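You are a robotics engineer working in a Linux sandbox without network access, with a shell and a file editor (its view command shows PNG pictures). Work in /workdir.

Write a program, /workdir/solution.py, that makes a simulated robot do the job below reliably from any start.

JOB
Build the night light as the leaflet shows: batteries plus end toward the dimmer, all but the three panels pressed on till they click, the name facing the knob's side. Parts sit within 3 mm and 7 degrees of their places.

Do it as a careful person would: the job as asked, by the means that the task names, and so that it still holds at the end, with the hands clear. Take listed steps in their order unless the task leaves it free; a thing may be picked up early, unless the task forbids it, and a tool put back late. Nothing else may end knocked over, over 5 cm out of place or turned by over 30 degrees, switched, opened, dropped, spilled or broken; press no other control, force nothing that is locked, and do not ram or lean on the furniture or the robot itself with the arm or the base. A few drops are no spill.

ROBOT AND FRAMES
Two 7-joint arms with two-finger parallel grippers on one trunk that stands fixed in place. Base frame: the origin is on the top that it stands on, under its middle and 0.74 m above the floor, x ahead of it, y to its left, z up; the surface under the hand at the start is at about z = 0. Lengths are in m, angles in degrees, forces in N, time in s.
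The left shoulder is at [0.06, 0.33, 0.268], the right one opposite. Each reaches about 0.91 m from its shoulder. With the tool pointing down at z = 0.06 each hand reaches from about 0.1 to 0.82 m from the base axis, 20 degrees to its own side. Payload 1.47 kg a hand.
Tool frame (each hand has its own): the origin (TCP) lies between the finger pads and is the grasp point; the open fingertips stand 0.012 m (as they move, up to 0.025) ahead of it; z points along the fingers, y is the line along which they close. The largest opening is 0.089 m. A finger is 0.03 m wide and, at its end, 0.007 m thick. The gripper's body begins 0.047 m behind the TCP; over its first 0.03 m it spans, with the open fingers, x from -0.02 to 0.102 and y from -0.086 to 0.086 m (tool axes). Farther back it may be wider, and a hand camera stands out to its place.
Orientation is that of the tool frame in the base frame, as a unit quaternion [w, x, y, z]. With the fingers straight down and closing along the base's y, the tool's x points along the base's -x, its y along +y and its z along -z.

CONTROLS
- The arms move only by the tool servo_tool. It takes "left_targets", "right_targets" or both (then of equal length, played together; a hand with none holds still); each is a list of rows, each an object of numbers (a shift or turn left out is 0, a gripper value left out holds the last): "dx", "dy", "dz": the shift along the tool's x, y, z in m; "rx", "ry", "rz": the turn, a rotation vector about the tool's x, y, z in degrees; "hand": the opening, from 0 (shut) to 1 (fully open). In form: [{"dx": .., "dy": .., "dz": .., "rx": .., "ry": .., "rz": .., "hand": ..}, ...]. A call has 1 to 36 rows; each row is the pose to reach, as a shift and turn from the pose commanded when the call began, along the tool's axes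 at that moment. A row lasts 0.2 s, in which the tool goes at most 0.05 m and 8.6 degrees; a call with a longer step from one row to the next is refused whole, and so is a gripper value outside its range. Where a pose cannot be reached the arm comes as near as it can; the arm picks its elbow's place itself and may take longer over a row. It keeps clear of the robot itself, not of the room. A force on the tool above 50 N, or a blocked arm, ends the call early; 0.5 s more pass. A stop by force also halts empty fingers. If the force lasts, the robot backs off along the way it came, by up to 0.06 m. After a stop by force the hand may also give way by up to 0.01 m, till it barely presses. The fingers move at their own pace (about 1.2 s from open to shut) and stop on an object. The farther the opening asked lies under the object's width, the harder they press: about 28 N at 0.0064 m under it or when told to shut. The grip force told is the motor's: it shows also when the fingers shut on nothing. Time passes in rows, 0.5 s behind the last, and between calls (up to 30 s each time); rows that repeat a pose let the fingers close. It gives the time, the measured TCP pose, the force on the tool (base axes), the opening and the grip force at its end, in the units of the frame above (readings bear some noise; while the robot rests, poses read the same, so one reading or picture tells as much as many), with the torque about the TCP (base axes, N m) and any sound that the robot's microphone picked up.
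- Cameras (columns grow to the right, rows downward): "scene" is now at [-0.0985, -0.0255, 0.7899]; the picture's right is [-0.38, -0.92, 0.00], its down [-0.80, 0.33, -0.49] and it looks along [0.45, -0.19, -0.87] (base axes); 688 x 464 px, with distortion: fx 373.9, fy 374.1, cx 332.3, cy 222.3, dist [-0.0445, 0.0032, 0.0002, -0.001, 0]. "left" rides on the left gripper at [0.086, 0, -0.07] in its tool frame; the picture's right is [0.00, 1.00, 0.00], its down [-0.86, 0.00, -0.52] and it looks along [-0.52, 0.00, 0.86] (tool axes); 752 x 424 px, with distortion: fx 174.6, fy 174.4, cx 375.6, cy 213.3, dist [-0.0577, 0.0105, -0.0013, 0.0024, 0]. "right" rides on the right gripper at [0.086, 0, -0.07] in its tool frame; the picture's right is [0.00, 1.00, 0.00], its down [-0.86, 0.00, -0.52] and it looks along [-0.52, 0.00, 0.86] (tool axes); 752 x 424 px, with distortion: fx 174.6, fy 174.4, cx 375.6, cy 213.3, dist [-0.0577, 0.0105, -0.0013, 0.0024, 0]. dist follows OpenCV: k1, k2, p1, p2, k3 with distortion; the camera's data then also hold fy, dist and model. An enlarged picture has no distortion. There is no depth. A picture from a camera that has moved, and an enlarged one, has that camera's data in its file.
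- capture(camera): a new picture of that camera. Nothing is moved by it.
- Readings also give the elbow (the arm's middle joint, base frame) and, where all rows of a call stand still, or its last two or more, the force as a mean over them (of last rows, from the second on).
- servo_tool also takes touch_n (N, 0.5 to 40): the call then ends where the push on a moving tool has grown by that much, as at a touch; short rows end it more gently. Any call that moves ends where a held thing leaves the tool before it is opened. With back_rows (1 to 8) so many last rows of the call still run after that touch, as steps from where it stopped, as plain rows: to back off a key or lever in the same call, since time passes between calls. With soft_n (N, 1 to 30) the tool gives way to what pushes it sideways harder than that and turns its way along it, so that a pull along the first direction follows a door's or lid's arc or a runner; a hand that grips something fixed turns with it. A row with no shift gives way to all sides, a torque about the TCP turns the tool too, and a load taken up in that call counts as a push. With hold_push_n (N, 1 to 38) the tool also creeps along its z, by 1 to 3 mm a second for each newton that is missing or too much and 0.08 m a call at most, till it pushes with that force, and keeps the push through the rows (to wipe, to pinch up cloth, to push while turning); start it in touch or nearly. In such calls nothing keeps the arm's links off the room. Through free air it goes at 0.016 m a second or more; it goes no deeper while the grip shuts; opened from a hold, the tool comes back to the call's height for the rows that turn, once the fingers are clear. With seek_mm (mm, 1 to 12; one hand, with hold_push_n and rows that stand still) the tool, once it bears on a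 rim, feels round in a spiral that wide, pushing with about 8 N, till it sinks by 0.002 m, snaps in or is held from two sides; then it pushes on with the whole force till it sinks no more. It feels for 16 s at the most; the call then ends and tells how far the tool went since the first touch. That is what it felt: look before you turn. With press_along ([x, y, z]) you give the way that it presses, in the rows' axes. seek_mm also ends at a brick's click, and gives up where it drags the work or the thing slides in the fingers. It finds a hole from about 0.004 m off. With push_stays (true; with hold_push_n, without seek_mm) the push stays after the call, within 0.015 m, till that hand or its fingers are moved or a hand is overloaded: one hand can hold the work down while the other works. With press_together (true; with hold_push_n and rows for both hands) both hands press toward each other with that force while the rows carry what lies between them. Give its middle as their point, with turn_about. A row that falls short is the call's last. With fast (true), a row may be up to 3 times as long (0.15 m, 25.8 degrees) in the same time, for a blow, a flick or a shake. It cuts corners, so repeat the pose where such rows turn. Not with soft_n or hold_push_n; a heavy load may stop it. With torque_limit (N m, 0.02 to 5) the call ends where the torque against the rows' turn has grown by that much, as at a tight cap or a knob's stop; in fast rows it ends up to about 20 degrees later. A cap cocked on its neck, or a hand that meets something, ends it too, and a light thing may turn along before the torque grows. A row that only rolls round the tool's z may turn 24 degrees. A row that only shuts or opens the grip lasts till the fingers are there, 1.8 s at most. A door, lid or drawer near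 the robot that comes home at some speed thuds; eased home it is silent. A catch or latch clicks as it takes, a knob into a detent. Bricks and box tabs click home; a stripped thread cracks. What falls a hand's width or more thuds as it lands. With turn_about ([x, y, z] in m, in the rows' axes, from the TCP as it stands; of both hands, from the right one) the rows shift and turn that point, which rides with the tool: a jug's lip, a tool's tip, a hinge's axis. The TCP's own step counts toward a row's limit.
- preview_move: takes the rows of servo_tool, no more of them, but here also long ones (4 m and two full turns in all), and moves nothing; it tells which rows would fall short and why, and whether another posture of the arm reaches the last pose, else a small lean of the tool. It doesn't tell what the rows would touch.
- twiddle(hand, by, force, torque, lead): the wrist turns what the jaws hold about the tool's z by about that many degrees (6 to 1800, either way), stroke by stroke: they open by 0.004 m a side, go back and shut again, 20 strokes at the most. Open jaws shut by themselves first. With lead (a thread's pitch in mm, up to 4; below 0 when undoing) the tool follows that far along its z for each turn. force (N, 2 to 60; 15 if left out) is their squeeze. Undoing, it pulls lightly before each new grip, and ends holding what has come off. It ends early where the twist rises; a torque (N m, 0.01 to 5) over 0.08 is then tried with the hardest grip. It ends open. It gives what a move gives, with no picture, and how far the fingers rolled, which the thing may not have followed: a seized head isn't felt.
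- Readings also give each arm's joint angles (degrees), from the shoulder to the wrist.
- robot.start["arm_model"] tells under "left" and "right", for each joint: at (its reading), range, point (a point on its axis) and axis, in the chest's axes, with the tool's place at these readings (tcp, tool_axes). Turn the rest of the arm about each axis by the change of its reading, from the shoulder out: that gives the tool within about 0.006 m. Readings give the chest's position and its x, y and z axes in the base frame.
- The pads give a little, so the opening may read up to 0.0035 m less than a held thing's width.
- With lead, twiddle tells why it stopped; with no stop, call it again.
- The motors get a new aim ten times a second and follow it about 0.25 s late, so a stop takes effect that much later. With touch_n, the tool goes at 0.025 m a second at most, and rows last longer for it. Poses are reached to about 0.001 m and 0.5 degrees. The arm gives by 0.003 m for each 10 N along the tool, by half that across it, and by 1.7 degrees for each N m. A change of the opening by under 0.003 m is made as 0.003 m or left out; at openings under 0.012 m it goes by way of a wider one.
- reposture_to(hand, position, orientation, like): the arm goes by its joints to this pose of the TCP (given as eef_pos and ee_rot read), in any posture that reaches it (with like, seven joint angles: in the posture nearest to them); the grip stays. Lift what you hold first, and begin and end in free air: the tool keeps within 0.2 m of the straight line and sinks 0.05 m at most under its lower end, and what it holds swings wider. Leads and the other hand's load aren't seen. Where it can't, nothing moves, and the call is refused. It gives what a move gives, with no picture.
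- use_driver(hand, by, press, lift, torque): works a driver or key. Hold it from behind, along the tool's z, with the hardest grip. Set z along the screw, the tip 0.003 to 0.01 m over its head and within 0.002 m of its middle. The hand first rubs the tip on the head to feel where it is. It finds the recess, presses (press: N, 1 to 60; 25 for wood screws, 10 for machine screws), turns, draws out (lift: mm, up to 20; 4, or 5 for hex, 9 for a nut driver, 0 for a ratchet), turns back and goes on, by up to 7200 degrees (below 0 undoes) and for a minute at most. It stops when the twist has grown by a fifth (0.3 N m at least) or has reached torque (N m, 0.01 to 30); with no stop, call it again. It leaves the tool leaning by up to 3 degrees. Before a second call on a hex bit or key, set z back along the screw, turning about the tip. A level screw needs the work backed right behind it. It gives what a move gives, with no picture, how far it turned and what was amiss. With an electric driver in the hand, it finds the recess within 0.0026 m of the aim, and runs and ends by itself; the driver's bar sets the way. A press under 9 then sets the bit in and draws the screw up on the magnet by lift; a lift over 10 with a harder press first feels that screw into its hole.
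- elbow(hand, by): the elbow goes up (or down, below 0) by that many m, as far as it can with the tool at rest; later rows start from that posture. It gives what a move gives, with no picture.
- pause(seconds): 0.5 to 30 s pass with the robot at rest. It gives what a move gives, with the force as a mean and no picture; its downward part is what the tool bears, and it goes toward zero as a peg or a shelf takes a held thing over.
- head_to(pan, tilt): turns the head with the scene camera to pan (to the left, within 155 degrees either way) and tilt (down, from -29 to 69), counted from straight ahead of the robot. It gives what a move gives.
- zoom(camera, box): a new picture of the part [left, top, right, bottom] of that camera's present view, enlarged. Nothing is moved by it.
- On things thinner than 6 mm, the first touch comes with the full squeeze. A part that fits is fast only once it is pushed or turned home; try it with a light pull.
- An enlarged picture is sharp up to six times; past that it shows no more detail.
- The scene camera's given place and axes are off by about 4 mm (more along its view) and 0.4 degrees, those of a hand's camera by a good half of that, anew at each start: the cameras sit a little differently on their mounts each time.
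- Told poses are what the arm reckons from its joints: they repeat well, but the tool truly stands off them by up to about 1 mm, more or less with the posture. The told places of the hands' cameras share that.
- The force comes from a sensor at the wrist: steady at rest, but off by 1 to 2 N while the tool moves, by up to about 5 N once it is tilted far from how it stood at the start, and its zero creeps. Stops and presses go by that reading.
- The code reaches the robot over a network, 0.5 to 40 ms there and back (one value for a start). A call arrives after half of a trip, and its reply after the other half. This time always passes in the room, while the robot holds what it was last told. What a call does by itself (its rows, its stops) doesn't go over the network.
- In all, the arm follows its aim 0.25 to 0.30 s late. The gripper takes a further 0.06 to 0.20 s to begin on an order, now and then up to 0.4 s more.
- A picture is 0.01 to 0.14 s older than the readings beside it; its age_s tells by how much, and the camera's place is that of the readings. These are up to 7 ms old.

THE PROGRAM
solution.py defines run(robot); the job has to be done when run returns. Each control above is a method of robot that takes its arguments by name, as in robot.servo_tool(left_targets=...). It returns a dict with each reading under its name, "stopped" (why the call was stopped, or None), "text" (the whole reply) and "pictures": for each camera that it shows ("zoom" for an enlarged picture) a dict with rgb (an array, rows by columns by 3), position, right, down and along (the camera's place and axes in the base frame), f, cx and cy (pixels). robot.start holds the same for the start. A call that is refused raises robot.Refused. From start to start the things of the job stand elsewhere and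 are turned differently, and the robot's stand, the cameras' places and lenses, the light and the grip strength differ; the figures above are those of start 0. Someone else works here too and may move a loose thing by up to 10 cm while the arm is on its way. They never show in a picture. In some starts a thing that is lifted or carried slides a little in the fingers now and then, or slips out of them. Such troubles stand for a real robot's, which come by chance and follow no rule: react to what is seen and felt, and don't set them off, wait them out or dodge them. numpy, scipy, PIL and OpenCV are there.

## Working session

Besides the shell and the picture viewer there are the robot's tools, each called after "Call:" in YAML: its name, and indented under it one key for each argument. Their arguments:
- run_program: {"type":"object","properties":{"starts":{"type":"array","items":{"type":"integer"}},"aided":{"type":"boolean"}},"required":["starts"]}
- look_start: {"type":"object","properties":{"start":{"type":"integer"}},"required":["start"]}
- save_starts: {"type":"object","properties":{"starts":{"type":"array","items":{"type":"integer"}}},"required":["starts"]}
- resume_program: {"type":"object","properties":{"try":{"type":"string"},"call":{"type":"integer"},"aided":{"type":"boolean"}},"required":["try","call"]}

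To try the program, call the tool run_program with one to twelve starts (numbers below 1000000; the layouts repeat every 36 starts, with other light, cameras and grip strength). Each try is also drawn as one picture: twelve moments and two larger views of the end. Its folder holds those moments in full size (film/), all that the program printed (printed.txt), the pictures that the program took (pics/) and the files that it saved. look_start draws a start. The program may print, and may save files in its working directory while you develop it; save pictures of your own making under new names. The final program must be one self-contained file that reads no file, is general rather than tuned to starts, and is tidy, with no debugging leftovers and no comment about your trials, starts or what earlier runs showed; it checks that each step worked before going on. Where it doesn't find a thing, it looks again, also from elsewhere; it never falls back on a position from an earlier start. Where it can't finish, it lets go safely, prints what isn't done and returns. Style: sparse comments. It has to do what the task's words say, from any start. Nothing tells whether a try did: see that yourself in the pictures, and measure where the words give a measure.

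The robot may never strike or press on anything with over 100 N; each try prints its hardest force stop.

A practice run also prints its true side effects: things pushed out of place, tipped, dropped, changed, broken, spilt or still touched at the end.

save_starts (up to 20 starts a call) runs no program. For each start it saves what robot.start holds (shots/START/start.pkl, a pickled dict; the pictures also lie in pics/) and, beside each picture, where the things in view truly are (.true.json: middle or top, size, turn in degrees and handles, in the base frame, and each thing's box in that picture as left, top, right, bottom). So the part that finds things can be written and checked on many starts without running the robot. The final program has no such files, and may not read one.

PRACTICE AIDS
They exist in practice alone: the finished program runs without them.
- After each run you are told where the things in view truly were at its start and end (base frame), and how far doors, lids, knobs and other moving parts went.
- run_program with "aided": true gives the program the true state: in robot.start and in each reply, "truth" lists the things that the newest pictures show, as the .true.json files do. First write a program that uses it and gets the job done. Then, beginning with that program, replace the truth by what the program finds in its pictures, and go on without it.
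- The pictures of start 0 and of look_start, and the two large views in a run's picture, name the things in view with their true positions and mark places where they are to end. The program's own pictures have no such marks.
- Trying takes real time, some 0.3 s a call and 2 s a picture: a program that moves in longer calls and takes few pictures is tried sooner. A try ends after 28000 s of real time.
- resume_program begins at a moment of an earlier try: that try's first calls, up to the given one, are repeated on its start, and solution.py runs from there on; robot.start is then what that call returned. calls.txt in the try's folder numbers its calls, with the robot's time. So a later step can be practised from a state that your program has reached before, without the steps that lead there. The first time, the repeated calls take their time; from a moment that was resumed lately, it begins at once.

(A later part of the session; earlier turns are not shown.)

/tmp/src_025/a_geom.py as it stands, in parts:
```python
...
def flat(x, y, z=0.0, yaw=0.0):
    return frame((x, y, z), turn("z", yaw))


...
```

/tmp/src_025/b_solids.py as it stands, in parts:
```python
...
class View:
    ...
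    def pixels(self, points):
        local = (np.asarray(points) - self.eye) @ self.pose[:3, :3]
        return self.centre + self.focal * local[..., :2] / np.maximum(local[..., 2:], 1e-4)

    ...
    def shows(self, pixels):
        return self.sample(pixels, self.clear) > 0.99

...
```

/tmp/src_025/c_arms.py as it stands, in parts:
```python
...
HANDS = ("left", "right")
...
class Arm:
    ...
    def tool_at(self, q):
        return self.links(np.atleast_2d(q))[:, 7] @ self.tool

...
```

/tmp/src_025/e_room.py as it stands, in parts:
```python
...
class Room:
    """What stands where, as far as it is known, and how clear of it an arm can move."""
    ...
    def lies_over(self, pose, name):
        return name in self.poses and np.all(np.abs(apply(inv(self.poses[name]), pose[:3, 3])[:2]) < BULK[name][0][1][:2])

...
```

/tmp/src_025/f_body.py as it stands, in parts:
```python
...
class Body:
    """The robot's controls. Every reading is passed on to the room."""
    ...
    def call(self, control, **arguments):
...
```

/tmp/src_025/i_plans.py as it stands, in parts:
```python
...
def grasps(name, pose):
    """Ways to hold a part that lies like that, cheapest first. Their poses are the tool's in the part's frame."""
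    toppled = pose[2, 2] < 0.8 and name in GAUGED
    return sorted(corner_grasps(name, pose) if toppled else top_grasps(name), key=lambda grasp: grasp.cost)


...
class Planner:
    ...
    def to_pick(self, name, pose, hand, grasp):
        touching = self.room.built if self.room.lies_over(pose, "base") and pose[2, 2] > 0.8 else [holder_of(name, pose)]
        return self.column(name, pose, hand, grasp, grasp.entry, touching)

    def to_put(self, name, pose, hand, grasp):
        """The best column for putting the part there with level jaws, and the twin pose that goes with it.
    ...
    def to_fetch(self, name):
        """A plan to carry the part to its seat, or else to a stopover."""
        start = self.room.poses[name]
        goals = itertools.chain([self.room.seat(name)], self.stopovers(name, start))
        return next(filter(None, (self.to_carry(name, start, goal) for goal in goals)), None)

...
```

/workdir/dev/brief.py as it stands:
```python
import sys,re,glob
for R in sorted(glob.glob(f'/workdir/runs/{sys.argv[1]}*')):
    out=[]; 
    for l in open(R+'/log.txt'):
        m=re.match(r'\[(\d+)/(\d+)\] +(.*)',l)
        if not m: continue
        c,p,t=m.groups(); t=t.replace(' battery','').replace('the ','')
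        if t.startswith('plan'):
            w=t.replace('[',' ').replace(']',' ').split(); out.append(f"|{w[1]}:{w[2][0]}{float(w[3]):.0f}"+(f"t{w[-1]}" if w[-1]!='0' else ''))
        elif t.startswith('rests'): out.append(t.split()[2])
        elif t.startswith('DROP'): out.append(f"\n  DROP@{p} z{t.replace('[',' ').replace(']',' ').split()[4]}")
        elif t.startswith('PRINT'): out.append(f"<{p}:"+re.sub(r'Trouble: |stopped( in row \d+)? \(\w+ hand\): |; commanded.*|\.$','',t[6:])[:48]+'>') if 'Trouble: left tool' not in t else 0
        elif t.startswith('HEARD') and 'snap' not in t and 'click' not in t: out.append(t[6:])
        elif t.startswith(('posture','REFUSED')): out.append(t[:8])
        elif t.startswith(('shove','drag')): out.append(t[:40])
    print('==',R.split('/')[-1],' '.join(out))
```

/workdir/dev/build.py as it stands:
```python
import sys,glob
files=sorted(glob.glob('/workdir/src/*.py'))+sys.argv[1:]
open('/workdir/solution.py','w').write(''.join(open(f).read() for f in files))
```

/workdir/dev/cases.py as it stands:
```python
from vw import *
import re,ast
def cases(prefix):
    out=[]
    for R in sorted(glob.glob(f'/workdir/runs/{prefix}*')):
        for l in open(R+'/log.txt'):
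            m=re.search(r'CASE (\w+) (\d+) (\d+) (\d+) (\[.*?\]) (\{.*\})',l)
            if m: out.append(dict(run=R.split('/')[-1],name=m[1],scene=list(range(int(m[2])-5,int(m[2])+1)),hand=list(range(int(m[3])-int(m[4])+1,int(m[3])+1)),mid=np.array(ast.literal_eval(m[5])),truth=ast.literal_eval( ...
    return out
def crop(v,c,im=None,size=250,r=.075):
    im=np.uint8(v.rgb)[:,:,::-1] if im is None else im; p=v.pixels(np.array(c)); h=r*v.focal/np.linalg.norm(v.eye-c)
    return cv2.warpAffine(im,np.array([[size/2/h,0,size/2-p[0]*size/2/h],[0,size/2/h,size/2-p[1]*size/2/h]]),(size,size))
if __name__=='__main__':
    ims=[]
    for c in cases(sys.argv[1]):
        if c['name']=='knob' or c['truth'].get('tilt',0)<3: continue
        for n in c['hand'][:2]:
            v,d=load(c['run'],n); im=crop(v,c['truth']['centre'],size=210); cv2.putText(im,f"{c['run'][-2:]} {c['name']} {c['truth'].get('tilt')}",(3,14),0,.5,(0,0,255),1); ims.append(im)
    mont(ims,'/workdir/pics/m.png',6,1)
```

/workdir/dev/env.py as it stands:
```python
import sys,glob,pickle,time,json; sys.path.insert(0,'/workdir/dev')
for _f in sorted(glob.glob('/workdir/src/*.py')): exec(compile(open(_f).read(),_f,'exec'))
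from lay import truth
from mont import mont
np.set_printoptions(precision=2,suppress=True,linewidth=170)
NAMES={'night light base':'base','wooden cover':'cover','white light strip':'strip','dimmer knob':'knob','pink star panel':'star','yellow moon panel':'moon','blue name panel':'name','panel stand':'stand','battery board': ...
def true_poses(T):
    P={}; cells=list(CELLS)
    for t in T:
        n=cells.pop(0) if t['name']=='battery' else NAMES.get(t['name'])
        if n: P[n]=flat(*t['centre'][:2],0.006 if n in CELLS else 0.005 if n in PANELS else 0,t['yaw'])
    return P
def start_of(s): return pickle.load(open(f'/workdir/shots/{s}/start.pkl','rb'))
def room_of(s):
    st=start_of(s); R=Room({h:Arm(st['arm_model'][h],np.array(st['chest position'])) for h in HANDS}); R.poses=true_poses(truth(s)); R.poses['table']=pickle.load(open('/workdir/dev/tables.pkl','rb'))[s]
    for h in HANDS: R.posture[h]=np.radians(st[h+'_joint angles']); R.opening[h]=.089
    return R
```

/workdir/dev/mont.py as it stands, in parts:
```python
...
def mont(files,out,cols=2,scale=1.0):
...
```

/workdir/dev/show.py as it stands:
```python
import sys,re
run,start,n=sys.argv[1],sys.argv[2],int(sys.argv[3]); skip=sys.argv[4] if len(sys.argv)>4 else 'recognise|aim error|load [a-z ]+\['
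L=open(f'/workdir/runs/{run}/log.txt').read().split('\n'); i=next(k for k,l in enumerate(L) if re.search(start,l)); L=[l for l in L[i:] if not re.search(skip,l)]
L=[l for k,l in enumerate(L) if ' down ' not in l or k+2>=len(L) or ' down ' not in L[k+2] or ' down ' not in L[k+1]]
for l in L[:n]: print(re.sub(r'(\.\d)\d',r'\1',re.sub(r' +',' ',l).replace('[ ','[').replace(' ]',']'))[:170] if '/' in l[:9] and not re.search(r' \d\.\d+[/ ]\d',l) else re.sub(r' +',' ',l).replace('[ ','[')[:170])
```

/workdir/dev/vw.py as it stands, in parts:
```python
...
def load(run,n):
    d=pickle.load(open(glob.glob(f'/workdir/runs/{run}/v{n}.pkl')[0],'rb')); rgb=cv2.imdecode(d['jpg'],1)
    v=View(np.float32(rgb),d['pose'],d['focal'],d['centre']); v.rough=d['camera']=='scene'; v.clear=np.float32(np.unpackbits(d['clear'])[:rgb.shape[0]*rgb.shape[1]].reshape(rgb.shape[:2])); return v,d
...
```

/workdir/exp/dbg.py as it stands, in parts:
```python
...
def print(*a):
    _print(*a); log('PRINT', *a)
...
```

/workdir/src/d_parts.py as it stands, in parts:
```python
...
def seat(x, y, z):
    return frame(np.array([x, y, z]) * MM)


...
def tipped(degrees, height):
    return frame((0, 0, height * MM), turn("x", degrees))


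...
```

Call:
run_program:
  starts: [3,10,12,22,24,25,26,28]
  aided: true

```text
start 3: the program ran to its end; ended at 1933 s after 1502 calls; force stops 0; side effects: none; picture: runs/025_start3/film.png
truly, at the start (base frame, m): night light base middle [0.295, -0.064, 0.026], turned 166.0 degrees; yellow moon panel middle [0.491, -0.199, 0.046], turned -43.0 degrees; blue name panel middle [0.56, -0.265, 0.06], turned -43.0 degrees; pink star panel middle [0.436, -0.148, 0.046], turned -43.0 degrees; battery middle [0.118, 0.037, 0.013], turned -54.0 degrees; battery middle [0.159, 0.067, 0.013], turned -54.0 degrees; white light strip middle [0.146, -0.242, 0.007], turned -86.0 degrees; wooden cover middle [0.328, -0.31, 0.018], turned 29.0 degrees; dimmer knob middle [0.087, 0.132, 0.009], turned 6.0 degrees; leaflet middle [0.482, 0.027, 0.133], turned -47.0 degrees; battery board middle [0.138, 0.051, 0.005], turned -54.0 degrees; panel stand middle [0.505, -0.213, 0.009], turned -43.0 degrees
truly, at the end (base frame, m): night light base middle [0.292, -0.061, 0.026], turned 166.0 degrees; yellow moon panel middle [0.35, -0.089, 0.073], turned 166.0 degrees; blue name panel middle [0.289, -0.074, 0.087], turned 166.0 degrees; pink star panel middle [0.227, -0.058, 0.073], turned 166.0 degrees; wooden cover middle [0.292, -0.061, 0.026], turned 166.0 degrees; dimmer knob middle [0.229, -0.034, 0.053], turned -2.0 degrees
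Trouble: stopped in row 1 (right hand): the held thing left the tool; the commanded pose is now the measured one.
Trouble: reposture_to was refused: it found no way there; nothing moved.
Trouble: reposture_to was refused: it found no way there; nothing moved.
Trouble: stopped in row 2 (left hand): the held thing left the tool; the commanded pose is now the measured one.
Trouble: stopped in row 4 (left hand): the held thing left the tool; the commanded pose is now the measured one.
Trouble: the cover has not gone in.
Trouble: the knob is not seen well from near.
Trouble: the knob lies differently.
Trouble: the star is not in its seat.
Trouble: no hand can take the star.
Trouble: no hand can take the star.
Trouble: the star is not found.
Trouble: no hand can take the star.
Trouble: the star is not found.
Trouble: no hand can take the star.
Trouble: the star is not found.
Trouble: no hand can take the star.
Trouble: no hand can take the star.
Trouble: no hand can take the star.
Trouble: the star is not found.
Trouble: no hand can take the star.
Trouble: the star is not found.
Trouble: no hand can take the star.
Trouble: the star is not found.
Trouble: no hand can take the star.
Not done: star.

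start 10: the program ran to its end; ended at 927 s after 710 calls; force stops 0; side effects: none; picture: runs/025_start10/film.png
truly, at the start (base frame, m): night light base middle [0.204, -0.263, 0.026], turned -102.0 degrees; yellow moon panel middle [0.346, -0.493, 0.046], turned -95.0 degrees; blue name panel middle [0.338, -0.587, 0.06], turned -95.0 degrees; pink star panel middle [0.353, -0.418, 0.046], turned -95.0 degrees; battery middle [0.252, -0.095, 0.013], turned -72.0 degrees; battery middle [0.3, -0.079, 0.013], turned -72.0 degrees; white light strip middle [0.368, -0.263, 0.007], turned 99.0 degrees; wooden cover middle [0.16, -0.487, 0.018], turned -41.0 degrees; dimmer knob middle [0.276, 0.01, 0.009], turned 57.0 degrees; panel stand middle [0.345, -0.513, 0.009], turned -95.0 degrees; battery board middle [0.275, -0.088, 0.005], turned -72.0 degrees; leaflet middle [0.609, -0.299, 0.133], turned -98.0 degrees
truly, at the end (base frame, m): night light base middle [0.204, -0.264, 0.026], turned -102.0 degrees; yellow moon panel middle [0.346, -0.493, 0.046], turned -95.0 degrees; blue name panel middle [0.338, -0.587, 0.06], turned -95.0 degrees; pink star panel middle [0.353, -0.418, 0.046], turned -95.0 degrees; battery middle [0.206, -0.203, 0.025], turned -102.0 degrees; battery middle [0.193, -0.263, 0.025], turned -102.0 degrees; white light strip middle [0.217, -0.266, 0.024], turned 78.0 degrees; wooden cover middle [0.204, -0.264, 0.026], turned -102.0 degrees; dimmer knob middle [0.192, -0.342, 0.053], turned -125.0 degrees
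Trouble: the strip is not seen well from near.
Trouble: the strip lies differently.
Trouble: stopped in row 3 (left hand): the held thing left the tool; the commanded pose is now the measured one.
Trouble: reposture_to was refused: it found no way there; nothing moved.
Trouble: reposture_to was refused: it found no way there; nothing moved.
Trouble: stopped in row 1 (left hand): the held thing left the tool; the commanded pose is now the measured one.
Trouble: the knob is not where it seemed to be.
Trouble: the right arm has no free way.
Trouble: the right arm has no free way.
Trouble: reposture_to was refused: it found no way there; nothing moved.
Trouble: the knob is not where it seemed to be.
Trouble: the right arm has no free way.
Trouble: reposture_to was refused: it found no way there; nothing moved.
Trouble: the right arm has no free way.
Trouble: the knob is not where it seemed to be.
Trouble: the knob is not where it seemed to be.
Trouble: the knob is not where it seemed to be.
Not done: knob, star, moon, name.

start 12: the program ran to its end; ended at 418 s after 350 calls; force stops 0; side effects: none; picture: runs/025_start12/film.png
truly, at the start (base frame, m): night light base middle [0.124, -0.172, 0.026], turned -88.0 degrees; yellow moon panel middle [0.311, -0.351, 0.046], turned -109.0 degrees; blue name panel middle [0.28, -0.441, 0.06], turned -109.0 degrees; pink star panel middle [0.336, -0.281, 0.046], turned -109.0 degrees; battery middle [0.226, 0.019, 0.013], turned -91.0 degrees; battery middle [0.276, 0.018, 0.013], turned -91.0 degrees; white light strip middle [0.431, 0.153, 0.007], turned 72.0 degrees; wooden cover middle [0.303, -0.143, 0.018], turned -169.0 degrees; dimmer knob middle [0.148, 0.145, 0.009], turned 163.0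 degrees; leaflet middle [0.591, -0.218, 0.133], turned -90.0 degrees; panel stand middle [0.305, -0.37, 0.009], turned -109.0 degrees; battery board middle [0.25, 0.018, 0.005], turned -91.0 degrees
truly, at the end (base frame, m): night light base middle [0.124, -0.171, 0.026], turned -88.0 degrees; yellow moon panel middle [0.311, -0.351, 0.046], turned -109.0 degrees; blue name panel middle [0.28, -0.441, 0.06], turned -109.0 degrees; pink star panel middle [0.336, -0.281, 0.046], turned -109.0 degrees; battery middle [0.113, -0.173, 0.024], turned -89.0 degrees; battery middle [0.111, -0.111, 0.024], turned -88.0 degrees; white light strip middle [0.449, 0.145, 0.007], turned 76.0 degrees; wooden cover middle [0.303, -0.143, 0.018], turned -169.0 degrees; dimmer knob middle [0.148, 0.145, 0.009], turned 163.0 degrees
Trouble: stopped in row 3 (left hand): the held thing left the tool; the commanded pose is now the measured one.
Trouble: the strip is not where it seemed to be.
Trouble: the strip is not where it seemed to be.
Trouble: the strip is not where it seemed to be.
Trouble: the strip is not where it seemed to be.
Trouble: the strip is not where it seemed to be.
Not done: strip, cover, knob, star, moon, name.

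start 22: the program ran to its end; ended at 1753 s after 1255 calls; force stops 0; side effects: none; picture: runs/025_start22/film.png
truly, at the start (base frame, m): night light base middle [0.257, -0.136, 0.026], turned 125.0 degrees; yellow moon panel middle [0.411, -0.255, 0.046], turned -95.0 degrees; blue name panel middle [0.403, -0.349, 0.06], turned -95.0 degrees; pink star panel middle [0.417, -0.18, 0.046], turned -95.0 degrees; battery middle [0.197, 0.038, 0.013], turned -60.0 degrees; battery middle [0.24, 0.063, 0.013], turned -60.0 degrees; white light strip middle [0.36, 0.069, 0.007], turned -68.0 degrees; wooden cover middle [0.213, -0.415, 0.018], turned 39.0 degrees; dimmer knob middle [0.258, 0.266, 0.009], turned -65.0 degrees; panel stand middle [0.409, -0.274, 0.009], turned -95.0 degrees; leaflet middle [0.599, -0.142, 0.133], turned -97.0 degrees; battery board middle [0.217, 0.05, 0.005], turned -60.0 degrees
truly, at the end (base frame, m): night light base middle [0.257, -0.136, 0.026], turned 125.0 degrees; yellow moon panel middle [0.283, -0.195, 0.073], turned 125.0 degrees; blue name panel middle [0.246, -0.143, 0.087], turned 125.0 degrees; pink star panel middle [0.209, -0.09, 0.073], turned 125.0 degrees; battery middle [0.264, -0.128, 0.024], turned 125.0 degrees; battery middle [0.3, -0.178, 0.024], turned 125.0 degrees; white light strip middle [0.246, -0.143, 0.024], turned -55.0 degrees; wooden cover middle [0.257, -0.136, 0.026], turned 125.0 degrees; dimmer knob middle [0.226, -0.074, 0.053], turned -128.0 degrees
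Trouble: the fingers missed the cover.
Trouble: the cover lies differently.
Trouble: the star is not in its seat.
Trouble: no hand can take the star.
Trouble: no hand can take the star.
Trouble: the star is not found.
Trouble: no hand can take the star.
Trouble: the star is not found.
Trouble: no hand can take the star.
Trouble: the star is not found.
Trouble: no hand can take the star.
Trouble: no hand can take the star.
Trouble: no hand can take the star.
Trouble: the star is not found.
Trouble: no hand can take the star.
Trouble: the star is not found.
Trouble: no hand can take the star.
Trouble: the star is not found.
Trouble: no hand can take the star.
Not done: star.

start 24: the program ran to its end; ended at 1715 s after 1379 calls; force stops 0; side effects: none; picture: runs/025_start24/film.png
truly, at the start (base frame, m): night light base middle [0.265, -0.146, 0.026], turned 104.0 degrees; yellow moon panel middle [0.438, -0.426, 0.046], turned -108.0 degrees; blue name panel middle [0.409, -0.517, 0.06], turned -108.0 degrees; pink star panel middle [0.461, -0.355, 0.046], turned -108.0 degrees; battery middle [0.25, 0.022, 0.013], turned -95.0 degrees; battery middle [0.3, 0.018, 0.013], turned -95.0 degrees; white light strip middle [0.399, -0.075, 0.007], turned 78.0 degrees; wooden cover middle [0.19, -0.393, 0.018], turned -82.0 degrees; dimmer knob middle [0.372, 0.035, 0.009], turned 131.0 degrees; panel stand middle [0.432, -0.445, 0.009], turned -108.0 degrees; leaflet middle [0.625, -0.275, 0.133], turned -88.0 degrees; battery board middle [0.274, 0.02, 0.005], turned -95.0 degrees; pillar candle middle [0.65, -0.75, 0.055], turned -83.0 degrees
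truly, at the end (base frame, m): night light base middle [0.264, -0.146, 0.026], turned 104.0 degrees; yellow moon panel middle [0.267, -0.211, 0.073], turned 104.0 degrees; blue name panel middle [0.252, -0.15, 0.087], turned 104.0 degrees; pink star panel middle [0.236, -0.087, 0.073], turned 104.0 degrees; battery middle [0.289, -0.202, 0.025], turned 104.0 degrees; white light strip middle [0.251, -0.149, 0.024], turned 104.0 degrees; wooden cover middle [0.264, -0.146, 0.026], turned 104.0 degrees; dimmer knob middle [0.259, -0.078, 0.053], turned 55.0 degrees
Trouble: the star is not in its seat.
Trouble: no hand can take the star.
Trouble: no hand can take the star.
Trouble: the star is not found.
Trouble: the star is not where it seemed to be.
Trouble: the star is not where it seemed to be.
Trouble: the star is not where it seemed to be.
Trouble: the star is not where it seemed to be.
Trouble: the star is not where it seemed to be.
Trouble: the star is not where it seemed to be.
Trouble: the star is not where it seemed to be.
Trouble: the star is not where it seemed to be.
Trouble: no hand can take the star.
Trouble: no hand can take the star.
Trouble: the star is not found.
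Trouble: no hand can take the star.
Trouble: the star is not found.
Trouble: no hand can take the star.
Trouble: the star is not found.
Trouble: no hand can take the star.
Not done: star.

start 25: the program ran to its end; ended at 1563 s after 1199 calls; force stops 0; side effects: none; picture: runs/025_start25/film.png
truly, at the start (base frame, m): night light base middle [0.251, 0.092, 0.026], turned -6.0 degrees; yellow moon panel middle [0.388, -0.084, 0.046], turned -85.0 degrees; blue name panel middle [0.396, -0.178, 0.06], turned -85.0 degrees; pink star panel middle [0.382, -0.009, 0.046], turned -85.0 degrees; battery middle [0.297, 0.341, 0.013], turned -130.0 degrees; battery middle [0.336, 0.309, 0.013], turned -130.0 degrees; white light strip middle [0.382, 0.492, 0.007], turned -94.0 degrees; wooden cover middle [0.189, -0.1, 0.018], turned -53.0 degrees; dimmer knob middle [0.389, 0.172, 0.009], turned -74.0 degrees; leaflet middle [0.575, 0.095, 0.133], turned -86.0 degrees; panel stand middle [0.39, -0.104, 0.009], turned -85.0 degrees; battery board middle [0.316, 0.326, 0.005], turned -130.0 degrees
truly, at the end (base frame, m): night light base middle [0.25, 0.092, 0.026], turned -6.0 degrees; yellow moon panel middle [0.188, 0.112, 0.073], turned -6.0 degrees; blue name panel middle [0.251, 0.105, 0.087], turned -6.0 degrees; pink star panel middle [0.314, 0.099, 0.073], turned -6.0 degrees; battery middle [0.189, 0.087, 0.024], turned -6.0 degrees; battery middle [0.251, 0.081, 0.024], turned -6.0 degrees; white light strip middle [0.251, 0.105, 0.024], turned 174.0 degrees; wooden cover middle [0.25, 0.092, 0.026], turned -6.0 degrees; dimmer knob middle [0.316, 0.074, 0.053], turned -81.0 degrees
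Trouble: the star is not in its seat.
Trouble: no hand can take the star.
Trouble: no hand can take the star.
Trouble: the star is not found.
Trouble: no hand can take the star.
Trouble: the star is not found.
Trouble: no hand can take the star.
Trouble: the star is not found.
Trouble: no hand can take the star.
Trouble: no hand can take the star.
Trouble: no hand can take the star.
Trouble: the star is not found.
Trouble: no hand can take the star.
Trouble: the star is not found.
Trouble: no hand can take the star.
Trouble: the star is not found.
Trouble: no hand can take the star.
Not done: star.

start 26: the program ran to its end; ended at 1780 s after 1304 calls; force stops 0; side effects: none; picture: runs/025_start26/film.png
truly, at the start (base frame, m): night light base middle [0.347, 0.063, 0.026], turned 45.0 degrees; yellow moon panel middle [0.391, -0.219, 0.046], turned -111.0 degrees; blue name panel middle [0.358, -0.308, 0.06], turned -111.0 degrees; pink star panel middle [0.418, -0.149, 0.046], turned -111.0 degrees; battery middle [0.341, 0.228, 0.013], turned -96.0 degrees; battery middle [0.39, 0.222, 0.013], turned -96.0 degrees; white light strip middle [0.275, 0.353, 0.007], turned 164.0 degrees; wooden cover middle [0.173, -0.114, 0.018], turned -104.0 degrees; dimmer knob middle [0.154, 0.142, 0.009], turned -88.0 degrees; leaflet middle [0.605, 0.077, 0.133], turned -87.0 degrees; battery board middle [0.364, 0.225, 0.005], turned -96.0 degrees; panel stand middle [0.384, -0.237, 0.009], turned -111.0 degrees
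truly, at the end (base frame, m): night light base middle [0.347, 0.063, 0.026], turned 45.0 degrees; yellow moon panel middle [0.292, 0.027, 0.073], turned 45.0 degrees; blue name panel middle [0.337, 0.072, 0.087], turned 45.0 degrees; pink star panel middle [0.383, 0.118, 0.073], turned 45.0 degrees; battery middle [0.312, 0.013, 0.024], turned 44.0 degrees; battery middle [0.356, 0.057, 0.024], turned 44.0 degrees; white light strip middle [0.338, 0.073, 0.024], turned 45.0 degrees; wooden cover middle [0.347, 0.063, 0.026], turned 45.0 degrees; dimmer knob middle [0.403, 0.103, 0.053], turned 137.0 degrees
Trouble: stopped (left hand): the held thing left the tool; the commanded pose is now the measured one.
Trouble: the star is not in its seat.
Trouble: no hand can take the star.
Trouble: no hand can take the star.
Trouble: the star is not found.
Trouble: no hand can take the star.
Trouble: the star is not found.
Trouble: no hand can take the star.
Trouble: the star is not found.
Trouble: no hand can take the star.
Trouble: no hand can take the star.
Trouble: no hand can take the star.
Trouble: the star is not found.
Trouble: no hand can take the star.
Trouble: the star is not found.
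Trouble: no hand can take the star.
Trouble: the star is not found.
Trouble: no hand can take the star.
Not done: star.

start 28: the program ran to its end; ended at 1573 s after 1204 calls; force stops 0; side effects: none; picture: runs/025_start28/film.png
truly, at the start (base frame, m): night light base middle [0.39, -0.152, 0.026], turned -65.0 degrees; yellow moon panel middle [0.389, -0.413, 0.046], turned -81.0 degrees; blue name panel middle [0.405, -0.507, 0.06], turned -81.0 degrees; pink star panel middle [0.377, -0.339, 0.046], turned -81.0 degrees; battery middle [0.256, 0.065, 0.013], turned -74.0 degrees; battery middle [0.304, 0.079, 0.013], turned -74.0 degrees; white light strip middle [0.464, 0.058, 0.007], turned 103.0 degrees; wooden cover middle [0.17, -0.178, 0.018], turned -34.0 degrees; dimmer knob middle [0.179, 0.023, 0.009], turned 53.0 degrees; panel stand middle [0.392, -0.433, 0.009], turned -81.0 degrees; leaflet middle [0.601, -0.263, 0.133], turned -85.0 degrees; battery board middle [0.279, 0.072, 0.005], turned -74.0 degrees
truly, at the end (base frame, m): night light base middle [0.39, -0.152, 0.026], turned -65.0 degrees; yellow moon panel middle [0.374, -0.089, 0.073], turned -64.0 degrees; blue name panel middle [0.402, -0.147, 0.087], turned -64.0 degrees; pink star panel middle [0.43, -0.204, 0.073], turned -65.0 degrees; battery middle [0.381, -0.159, 0.024], turned -65.0 degrees; battery middle [0.354, -0.103, 0.024], turned -65.0 degrees; white light strip middle [0.402, -0.147, 0.024], turned 115.0 degrees; wooden cover middle [0.39, -0.152, 0.026], turned -65.0 degrees; dimmer knob middle [0.409, -0.218, 0.053], turned 16.0 degrees
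Trouble: the star is not in its seat.
Trouble: no hand can take the star.
Trouble: no hand can take the star.
Trouble: the star is not found.
Trouble: no hand can take the star.
Trouble: the star is not found.
Trouble: no hand can take the star.
Trouble: the star is not found.
Trouble: no hand can take the star.
Trouble: no hand can take the star.
Trouble: no hand can take the star.
Trouble: the star is not found.
Trouble: no hand can take the star.
Trouble: the star is not found.
Trouble: no hand can take the star.
Trouble: the star is not found.
Trouble: no hand can take the star.
Not done: star.
```

```bash
cd /workdir; grep -h "confirm \(star\|moon\|name\)" runs/025*/log.txt | tr -s ' ' | tr '\n' '|' | cut -c1-2000; echo; python3 dev/show.py 025_start28 'star is not in its seat' 14
```

```text
[413/55] confirm star 0.99 72 0.9 0.7|[471/62] confirm star 0.0 0 0.0 0.0|[476/64] confirm moon 0.84 65 1.0 0.8|[536/71] confirm moon 0.99 66 1.0 0.4|[537/72] confirm name 1.0 92 1.5 0.5|[376/51] confirm star 0.99 74 1.4 0.7|[433/58] confirm star 0.0 0 0.0 0.0|[438/60] confirm moon 1.0 61 0.9 0.4|[495/67] confirm moon 0.97 66 1.5 0.4|[496/68] confirm name 0.94 107 1.7 0.7|[395/50] confirm star 0.95 79 1.6 0.8|[455/57] confirm star 0.0 0 0.0 0.0|[460/59] confirm moon 0.88 81 1.2 1.1|[519/66] confirm moon 0.99 68 1.3 0.4|[520/67] confirm name 1.0 94 0.9 0.2|[438/63] confirm star 0.99 77 0.5 0.9|[507/70] confirm star 0.0 0 0.0 0.0|[512/72] confirm moon 0.86 67 1.7 0.5|[574/79] confirm moon 0.96 65 0.5 1.1|[575/80] confirm name 1.0 91 0.9 0.2|[395/50] confirm star 0.98 41 0.5 1.0|[462/57] confirm star 0.0 0 0.0 0.0|[467/59] confirm moon 0.89 39 1.6 1.4|[526/66] confirm moon 1.0 68 1.4 0.6|[527/67] confirm name 1.0 64 0.4 0.3|[760/102] confirm star 0.98 81 1.5 0.8|[816/109] confirm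 star 0.45 5 0.6 0.3|[821/111] confirm moon 0.87 48 1.8 1.9|[879/118] confirm moon 0.94 61 1.9 0.3|[880/119] confirm name 0.95 110 2.1 0.5|

[462/57] PRINT Trouble: the star is not in its seat.
[466/58] spot cover [391. -152.2 8. ] -64.7 err [0.6 0.8 0. ] 0.3 tilt 0
[467/59] confirm moon 0.89 39 1.6 1.4
[467/59] plan name right 16.3 [0. 0. 102.6] 0
[473/60] spot name [404.9 -506.4 5.] -81.0 err [-0.6 -0. -0.] -0.0 tilt 0
[477/61] measure name 1.0 242 [0.29 -0.49 -1.14 0.06 0.24 0.46]
[477/61] measure name 1.0 241 [0.02 -0.04 -1.14 0.04 0.23 -0.02]
[477/61] near name [404.4 -506.8 5.] -80.6 err [-0.3 -0.5 0.] 0.4 tilt 0
[481/61] grip 0.04
[485/62] load name 0.99/70 [0. 0.07 0.01 0.02 0. -0.03]
[489/63] spot cover [390. -152.1 8.] -64.6 err [0.1 -0. 0.] 0.4 tilt 0
[489/63] measure cover 0.92 179 [-0.09 0.03 -0.09 0.01 0.24 -0.02]
[492/64] load name 1.00/62 [-0. -0.09 0. 0.15 -0. -0.14]
[492/64] measure cover 0.97 93 [-0.02 0.4 0.25 -0. -0. 0.09]/workdir/dev/show.py:2: SyntaxWarning: invalid escape sequence '\['
  run,start,n=sys.argv[1],sys.argv[2],int(sys.argv[3]); skip=sys.argv[4] if len(sys.argv)>4 else 'recognise|aim error|load [a-z ]+\['
```

```bash
cd /workdir; sed -i "s/'recognise|aim error|load \[a-z \]+\\\\\['/r'recognise|aim error|load [a-z ]+\\\\['/" dev/show.py; python3 dev/brief.py 025 | cut -c1-900 | sed -E 's/(<[0-9]+:(no hand can take star|star is not found)> ?)+/<..>/g'; python3 dev/show.py 025_start28 'made star' 3
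```

```text
== 025_start10 |first:l16 4.5 1.1 |second:l17 5.3 -0.2 |strip:l19 <26:strip is not seen well from near> |strip:l20 <28:strip lies differently> |strip:l12t15 <30:held thing left tool> |strip:l11t15 1.0 -1.0 |cover:r13t15 4.7 |cover:r11t15 0.0 -0.1 |knob:l9t30 REFUSED  <59:reposture_to was refused: it found no way there;> REFUSED  <60:reposture_to was refused: it found no way there;> 3.2 <70:held thing left tool> <80:knob is not where it seemed to be> <87:right arm has no free way> <88:right arm has no free way> REFUSED  <96:reposture_to was refused: it found no way there;> <106:knob is not where it seemed to be> <113:right arm has no free way> posture  REFUSED  <120:reposture_to was refused: it found no way there;> <127:right arm has no free way> <137:knob is not where it seemed to be> <147:knob is not where it seemed to be> <156:knob is not where it seemed to be> <156:Not done: knob, sta
== 025_start12 |first:l19 5.2 0.1 |second:l15 4.2 0.0 |strip:l16 <25:held thing left tool> <35:strip is not where it seemed to be> <45:strip is not where it seemed to be> <55:strip is not where it seemed to be> <68:strip is not where it seemed to be> <81:strip is not where it seemed to be> <81:Not done: strip, cover, knob, star, moon, name>
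== 025_start22 |first:r19 6.8 0.9 |second:r19 5.0 0.9 |strip:r20 1.6 -0.4 |cover:r10t15 <33:fingers missed cover> |cover:r10t15 <35:cover lies differently> |cover:r8t30 1.1 0.4 |knob:r17 0.8 0.3 -0.3 |star:l19 0.4 0.1 |moon:l19 5.1 -0.1 <62:star is not in its seat> |name:r16 0.2 0.1 <..><256:Not done: star>
== 025_start24 |first:r19 3.9 0.6 |second:r19 6.5 -0.4 |strip:r19 1.1 -1.1 |cover:r9t15 0.1 -0.2 |knob:r17 0.5 0.5 0.0 |star:r19 1.4 0.1 |moon:r19 -0.1 -0.0 <58:star is not in its seat> |name:r17 4.0 0.0 <..><104:star is not where it seemed to be> posture  <114:star is not where it seemed to be> <126:star is not where it seemed to be> <138:star is not where it seemed to be> <150:star is not where it seemed to be> <163:star is not where it seemed to be> <176:star is not where it seemed to be> <189:star is not where it seemed to be> <..><301:Not done: star>
== 025_start25 |first:r19 5.7 0.1 |second:r19 4.5 -0.1 |strip:l19 1.1 -0.8 |cover:r19 0.5 0.3 |knob:r17 0.2 0.5 -0.6 |star:r20 0.2 -0.1 |moon:r19 0.2 -0.1 <57:star is not in its seat> |name:r17 0.1 0.1 <..><239:Not done: star>
== 025_start26 |first:l19 6.4 0.1 |second:l18 5.1 -0.2 |strip:l14 thud <26:held thing left tool> |strip:r17 1.1 -0.4 |cover:l19 0.2 0.5 |knob:r17 0.4 0.4 -0.3 |star:l19 1.5 0.0 |moon:l19 4.0 17.0 17.3 5.9 <70:star is not in its seat> |name:r16 0.1 0.2 <..><264:Not done: star>
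== 025_start28 |first:r19 5.3 0.3 |second:r18 5.4 0.5 |strip:l20 0.9 -0.5 |cover:l16 1.5 0.5 |knob:l17 0.4 0.5 -0.2 |star:r19 0.1 -0.2 |moon:r20 -2.4 11.2 -0.1 <57:star is not in its seat> |name:r16 0.1 -0.1 <..>posture  <..>posture  posture  <..><237:Not done: star>
== 025_start3 |first:r19 10.9 10.7 10.9 7.4 -0.8 |second:r12t24 <18:held thing left tool> |second:r12t24 4.5 -0.1 |strip:r-3t30 REFUSED  <38:reposture_to was refused: it found no way there;> REFUSED  <39:reposture_to was refused: it found no way there;> 1.0 -1.4 |cover:l19 <53:held thing left tool> |cover:l19 thud <65:held thing left tool> |cover:l19 3.5 3.6 3.2 3.2 3.3 3.4 3.1 3.0 9.2 8.9 9.7 <80:cover has not gone in> 0.1 0.1 |knob:r16 <86:knob is not seen well from near> |knob:r17 <88:knob lies differently> |knob:r17 0.4 6.0 6.8 5.9 6.7 0.7 -1.4 |star:r20 0.6 0.0 |moon:r19 0.2 0.2 <109:star is not in its seat> |name:r17 0.6 -0.1 <..><204:no hand can tak
[555/77] made star [429.8 -204.5 31.4] 115.3 err [-0.3 0.4 -0.6] -179.7 tilt 0
[555/77] PRINT Trouble: no hand can take the star.
[556/77] PRINT Trouble: no hand can take the star.
```

```bash
cd /workdir; python3 dev/show.py 025_start12 'plan strip' 30 'xxx'
```

```text
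[132/23] plan strip left 16.3 [0. 0. 32.7] 0
[140/24] recognise strip 3 ['1.0/132/z0/t0', '0.8/108/z0/t0']
[140/24] spot strip [430.8 152.6 0.] 71.9 err [-0.5 0. -0.2] -0.1 tilt 0
[144/25] measure strip 1.0 264 [0.01 -0. -0.21 0. 0.14 -0. ]
[144/25] measure strip 1.0 264 [-0. -0. -0.21 0. 0.14 0. ]
[144/25] near strip [430.8 152.6 0.] 71.9 err [-0.5 0. -0.2] -0.1 tilt 0
[148/25] grip 0.04
[149/25] STOPPED servo_tool stopped in row 3 (left hand): the held thing left the tool; the commanded p {'left': array([0.4, 0.1, 0.0])}
[149/25] PRINT Trouble: stopped in row 3 (left hand): the held thing left the tool; the commanded pose is now the measured one.
[165/32] recognise strip 13 ['0.7/42/z13/t3', '0.7/40/z0/t0']
[165/32] stock strip [346.7 -166.5 0.] -168.4 err [163. 284.5 -0.2] 115.6 tilt 90
[181/35] recognise strip 14 []
[181/35] PRINT Trouble: the strip is not where it seemed to be.
[196/42] recognise strip 13 ['0.8/42/z13/t3', '0.7/40/z0/t0']
[196/42] stock strip [344.1 -162.7 12.7] 12.7 err [-170.4 -277.2 12.4] -63.3 tilt 90
[213/45] recognise strip 14 []
[213/45] PRINT Trouble: the strip is not where it seemed to be.
[228/52] recognise base 4 ['1.0/272/z0/t0']
[228/52] stock base [126. -167.6 0.] -87.9 err [-3.3 2.1] 0.1 tilt 0
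[228/52] recognise strip 13 ['0.8/40/z0/t0']
[228/52] stock strip [346.7 -166.5 0.] -168.4 err [163. 284.5 -0.2] 115.6 tilt 90
[245/55] recognise strip 14 []
[245/55] PRINT Trouble: the strip is not where it seemed to be.
[262/62] recognise base 4 ['1.0/272/z0/t0']
[262/62] stock base [126. -167.6 0.] -87.9 err [-3.3 2.1] 0.1 tilt 0
[262/62] recognise strip 13 []
[267/63] recognise strip 13 []
[272/64] recognise strip 13 []
[280/65] recognise strip 13 ['0.6/28/z13/t6', '0.6/28/z0/t0']
[280/65] stock strip [354.6 -175.9 0.] 11.0 err [-154.2 -296.9 -0.2] -65.0 tilt 90
```

```bash
cd /workdir; grep -h "REFUSED\|posture" runs/025*/log.txt runs/022*/log.txt runs/024*/log.txt | sed -E 's/array//g; s/ +/ /g; s/reposture_to was refused.*//; s/\.([], ])/\1/g' | cut -c1-200; cd dev; cat > t_n.py <<'EOF'
from vw import *
v,d=load('025_start28',77); R=room_of(28); R.poses=dict(d['poses']); R.built=d['built']; R.posture=d['posture']; R.opening=d['opening']; R.poses['star']=R.seat('star')
P=Planner(R); g=grasps('star',R.poses['star'])[0]; print(R.built, R.lies_over(R.poses['star'],'base'))
print(P.to_pick('star',R.poses['star'],'right',g) is None, P.to_put('star',R.seat('star'),'right',g) is None)
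R.poses['star']=R.seat('star')@flat(0,0,0,180)@tipped(1,0); print(bool(P.to_fetch('star')))
EOF
python3 t_n.py
```

```text
[401/59] REFUSED reposture_to left [ 43 36 37 94 7 41 115] {'left': ([ 38, 36, 2, 56, -1, 88, -86]), 'right': ([ 20, -20, 0, 55, -0, 145, 0])} 
[401/59] PRINT Trouble: 
[404/60] REFUSED reposture_to left [46 50 39 69 1 67 91] {'left': ([ 38, 36, 1, 56, -1, 88, -86]), 'right': ([ 20, -20, 0, 55, -0, 145, 0])} 
[404/60] PRINT Trouble: 
[547/96] REFUSED reposture_to right [-20 -85 16 172 16 93 42] {'left': ([ 88, 10, 3, 40, -0, 130, 0]), 'right': ([-13, -41, -0, 136, -0, 85, 21])} 
[547/96] PRINT Trouble: 
[604/120] posture right [ 19 -8 1 49 0 139 -0] [-161 0 0 45 0 135 0] [-124 0 -38 45 0 135 -0]
[605/120] REFUSED reposture_to right [-136 -21 -25 86 0 115 -5] {'left': ([ 88, 10, 3, 40, -0, 130, 0]), 'right': ([-124, 0, -38, 45, 0, 135, -0])} 
[605/120] PRINT Trouble: 
[641/111] posture left [ 62 -3 7 118 0 65 -112] [ -14 -1 82 124 1 57 -112] [ 27 0 42 123 -0 57 -111]
[138/26] STOPPED reposture_to stopped (left hand): the held thing left the tool; the commanded pose is no {'left': ([0.33, 0.28, 0.18])}
[874/156] posture right [ 29 -2 -22 125 -1 56 68] [ 67 0 -55 106 1 75 12] [ 31 0 -19 106 0 75 12]
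[1087/209] posture right [ 29 -2 -22 125 -1 57 68] [ 67 0 -55 106 1 75 12] [ 31 0 -19 106 0 75 12]
[1088/209] posture right [ 29 -2 -22 125 -1 57 68] [104 2 -88 87 2 93 -44] [ 57 0 -39 86 0 93 -42]
[228/38] REFUSED reposture_to right [ 39 -18 11 125 9 97 9] {'left': ([ 53, -8, 1, 49, 0, 139, -0]), 'right': ([ 55, -34, 18, 156, -2, 84, 155])} 
[228/38] PRINT Trouble: 
[231/39] REFUSED reposture_to right [ 40 -18 10 125 9 97 9] {'left': ([ 53, -8, 1, 49, 0, 139, -0]), 'right': ([ 55, -34, 18, 156, -2, 84, 155])} 
[231/39] PRINT Trouble: 
[421/92] REFUSED reposture_to right [ 41 10 -51 87 10 102 78] {'left': ([ 53, -8, 2, 49, -0, 139, -0]), 'right': ([ 92, 21, -102, 130, 21, 69, 155])} 
[421/92] PRINT Trouble: 
[425/93] REFUSED reposture_to right [ 43 -1 -68 127 19 85 55] {'left': ([ 53, -8, 1, 48, -0, 139, -0]), 'right': ([ 96, 25, -110, 125, 22, 78, 153])} 
[425/93] PRINT Trouble: 
[428/93] REFUSED reposture_to right [ 86 3 -57 71 10 130 75] {'left': ([ 53, -8, 2, 49, -0, 139, -0]), 'right': ([ 83, 26, -113, 86, 21, 115, 150])} 
[428/93] PRINT Trouble: 
[430/93] REFUSED reposture_to right [ 69 9 -57 68 10 127 75] {'left': ([ 53, -8, 2, 49, -0, 139, -0]), 'right': ([ 83, 26, -113, 86, 21, 115, 150])} 
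[430/93] PRINT Trouble: 
[219/44] posture left [ 68 15 4 105 -1 60 12] [125 -1 -57 124 -1 56 128] [ 95 -0 -27 124 -0 56 127]
[303/67] posture right [ 30 -10 -7 135 -2 56 -156] [-31 1 45 123 -1 57 74] [ 0 0 13 123 -0 57 74]
['base', 'first battery', 'second battery', 'strip', 'cover', 'knob', 'moon', 'name'] True
True True
False
```

```bash
cd /workdir; cat exp/probe.py; sed -n '396,404p' runs/025_start10/calls.txt | cut -c1-200; sed -n '225,230p' runs/025_start3/calls.txt | cut -c1-200
```

```text
def run(robot):
    def show(r):
        print(np.round(r['right_eef_pos'], 4), np.round(r['right_ft_force'], 1), np.round(r['right_moment'], 2), np.round(r['right_joint angles']), r.get('stopped'))
    r = robot.pause(seconds=0.5); show(r)
    w, *xyz = r['right_ee_rot']; R = Rotation.from_quat([*xyz, w]).as_matrix()
    for i in range(9):
        d = np.array([0, 0, -0.002]) @ R
        r = robot.servo_tool(right_targets=[dict(zip(ROW_KEYS, map(float, d)))]); show(r)
        if np.linalg.norm(r['right_ft_force']) > 14: break
    robot.head_to(pan=-40, tilt=66); robot.capture(camera='scene'); robot.capture(camera='right')
396 492.9 s pause
397 492.9 s zoom
398 495.5 s reposture_to
399 497.2 s reposture_to
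400 498.9 s reposture_to
401 500.9 s pause
402 500.9 s zoom
403 503.1 s pause
404 505.6 s reposture_to
225 264.1 s servo_tool
226 265.1 s pause
227 265.1 s zoom
228 267.6 s pause
229 267.6 s zoom
230 270.1 s pause
```

```bash
cd /workdir; cat > exp/probe.py <<'EOF'


def run(robot):
    B = Body.__new__(Body); B.robot = robot
    import pickle
    st = pickle.load(open('/workdir/shots/%d/start.pkl' % START, 'rb')) if False else None
    B.room = Room({h: Arm(MODEL[h], np.array(CHEST)) for h in HANDS}); B.tool, B.force, B.clicks = {}, {}, 0
    B.call('pause', seconds=0.5)
    hand = HAND; start = B.room.posture[hand]; goal = np.radians(GOAL); print(np.degrees(start).round())
    for q in np.linspace(start, goal, 7)[1:]:
        tool = B.room.arms[hand].tool_at(q)[0]; x, y, z, w = Rotation.from_matrix(tool[:3, :3]).as_quat().tolist()
        try:
            B.call("reposture_to", hand=hand, position=tool[:3, 3].tolist(), orientation=[w, x, y, z], like=np.degrees(q).tolist())
            print('ok', np.degrees(q).round(), np.degrees(B.room.posture[hand]).round(), tool[:3, 3].round(3))
        except Trouble as t: print('refused', np.degrees(q).round(), tool[:3, 3].round(3))
    robot.capture(camera='scene')
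EOF
python3 - <<'EOF'
import pickle
st=pickle.load(open('/workdir/shots/10/start.pkl','rb'))
open('/tmp/p10.py','w').write(f"\nMODEL={st['arm_model']!r}\nCHEST={list(st['chest position'])!r}\nSTART=10\nHAND='left'\nGOAL=[43,36,37,94,7,41,115]\n".replace('array','np.array'))
st=pickle.load(open('/workdir/shots/3/start.pkl','rb'))
open('/tmp/p3.py','w').write(f"\nMODEL={st['arm_model']!r}\nCHEST={list(st['chest position'])!r}\nSTART=3\nHAND='right'\nGOAL=[39,-18,11,125,9,97,9]\n".replace('array','np.array'))
EOF
python3 dev/build.py /tmp/p10.py exp/probe.py
```

```text
(no output)
```

Call:
resume_program:
  try: "025_start10"
  call: 400

```text
start 10: the program ran to its end; ended at 508 s after 8 calls; force stops 0; side effects: none; picture: runs/026_start10/film.png
truly, at the start (base frame, m): night light base middle [0.204, -0.263, 0.026], turned -102.0 degrees; yellow moon panel middle [0.346, -0.493, 0.046], turned -95.0 degrees; blue name panel middle [0.338, -0.587, 0.06], turned -95.0 degrees; pink star panel middle [0.353, -0.418, 0.046], turned -95.0 degrees; battery middle [0.252, -0.095, 0.013], turned -72.0 degrees; battery middle [0.3, -0.079, 0.013], turned -72.0 degrees; white light strip middle [0.368, -0.263, 0.007], turned 99.0 degrees; wooden cover middle [0.16, -0.487, 0.018], turned -41.0 degrees; dimmer knob middle [0.276, 0.01, 0.009], turned 57.0 degrees; panel stand middle [0.345, -0.513, 0.009], turned -95.0 degrees; battery board middle [0.275, -0.088, 0.005], turned -72.0 degrees; leaflet middle [0.609, -0.299, 0.133], turned -98.0 degrees
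truly, at the end (base frame, m): night light base middle [0.204, -0.264, 0.026], turned -102.0 degrees; yellow moon panel middle [0.346, -0.493, 0.046], turned -95.0 degrees; blue name panel middle [0.338, -0.587, 0.06], turned -95.0 degrees; pink star panel middle [0.353, -0.418, 0.046], turned -95.0 degrees; battery middle [0.206, -0.203, 0.025], turned -102.0 degrees; battery middle [0.193, -0.264, 0.025], turned -102.0 degrees; white light strip middle [0.217, -0.266, 0.024], turned 78.0 degrees; wooden cover middle [0.204, -0.264, 0.026], turned -102.0 degrees; dimmer knob middle [0.49, -0.359, 0.009], turned -161.0 degrees; battery board middle [0.275, -0.088, 0.005], turned -72.0 degrees; panel stand middle [0.345, -0.513, 0.009], turned -95.0 degrees; leaflet middle [0.609, -0.299, 0.133], turned -98.0 degrees
[ 38.  36.   1.  56.  -1.  88. -86.]
ok [ 39.  36.   7.  63.   0.  80. -53.] [ 39.  36.   8.  63.   0.  80. -53.] [ 0.516 -0.129  0.257]
ok [ 40.  36.  13.  69.   2.  72. -19.] [ 39.  36.  14.  70.   2.  72. -19.] [ 0.466 -0.183  0.228]
ok [41. 36. 19. 75.  3. 64. 15.] [40. 36. 19. 74.  2. 66.  7.] [ 0.406 -0.231  0.203]
ok [41. 36. 25. 82.  4. 57. 48.] [42. 36. 25. 82.  5. 56. 48.] [ 0.337 -0.27   0.184]
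ok [42. 36. 31. 88.  6. 49. 82.] [42. 36. 32. 88.  5. 49. 82.] [ 0.263 -0.299  0.17 ]
ok [ 43.  36.  37.  94.   7.  41. 115.] [ 44.  35.  35.  94.   9.  41. 114.] [ 0.185 -0.317  0.161]
```

```bash
cd /workdir/dev && cat > t_s.py <<'EOF'
from cases import *
ims=[]
for run,ns,c in (('025_start12',range(27,33),(.449,.145,.007)),('025_start12',(63,64,65),(.449,.145,.007))):
    L=[load(run,n) for n in ns]
    L=[x for x in L if x[0].shows(x[0].pixels(np.array([c])))[0]]
    for v,d in L[:2]: ims.append(crop(v,c,None,330,.1))
v,d=load('025_start12',24); ims.append(crop(v,(.431,.153,.007),None,330,.1))
mont(ims,'/workdir/pics/m.png',4,1)
EOF
python3 t_s.py
```

```text
(no output)
```

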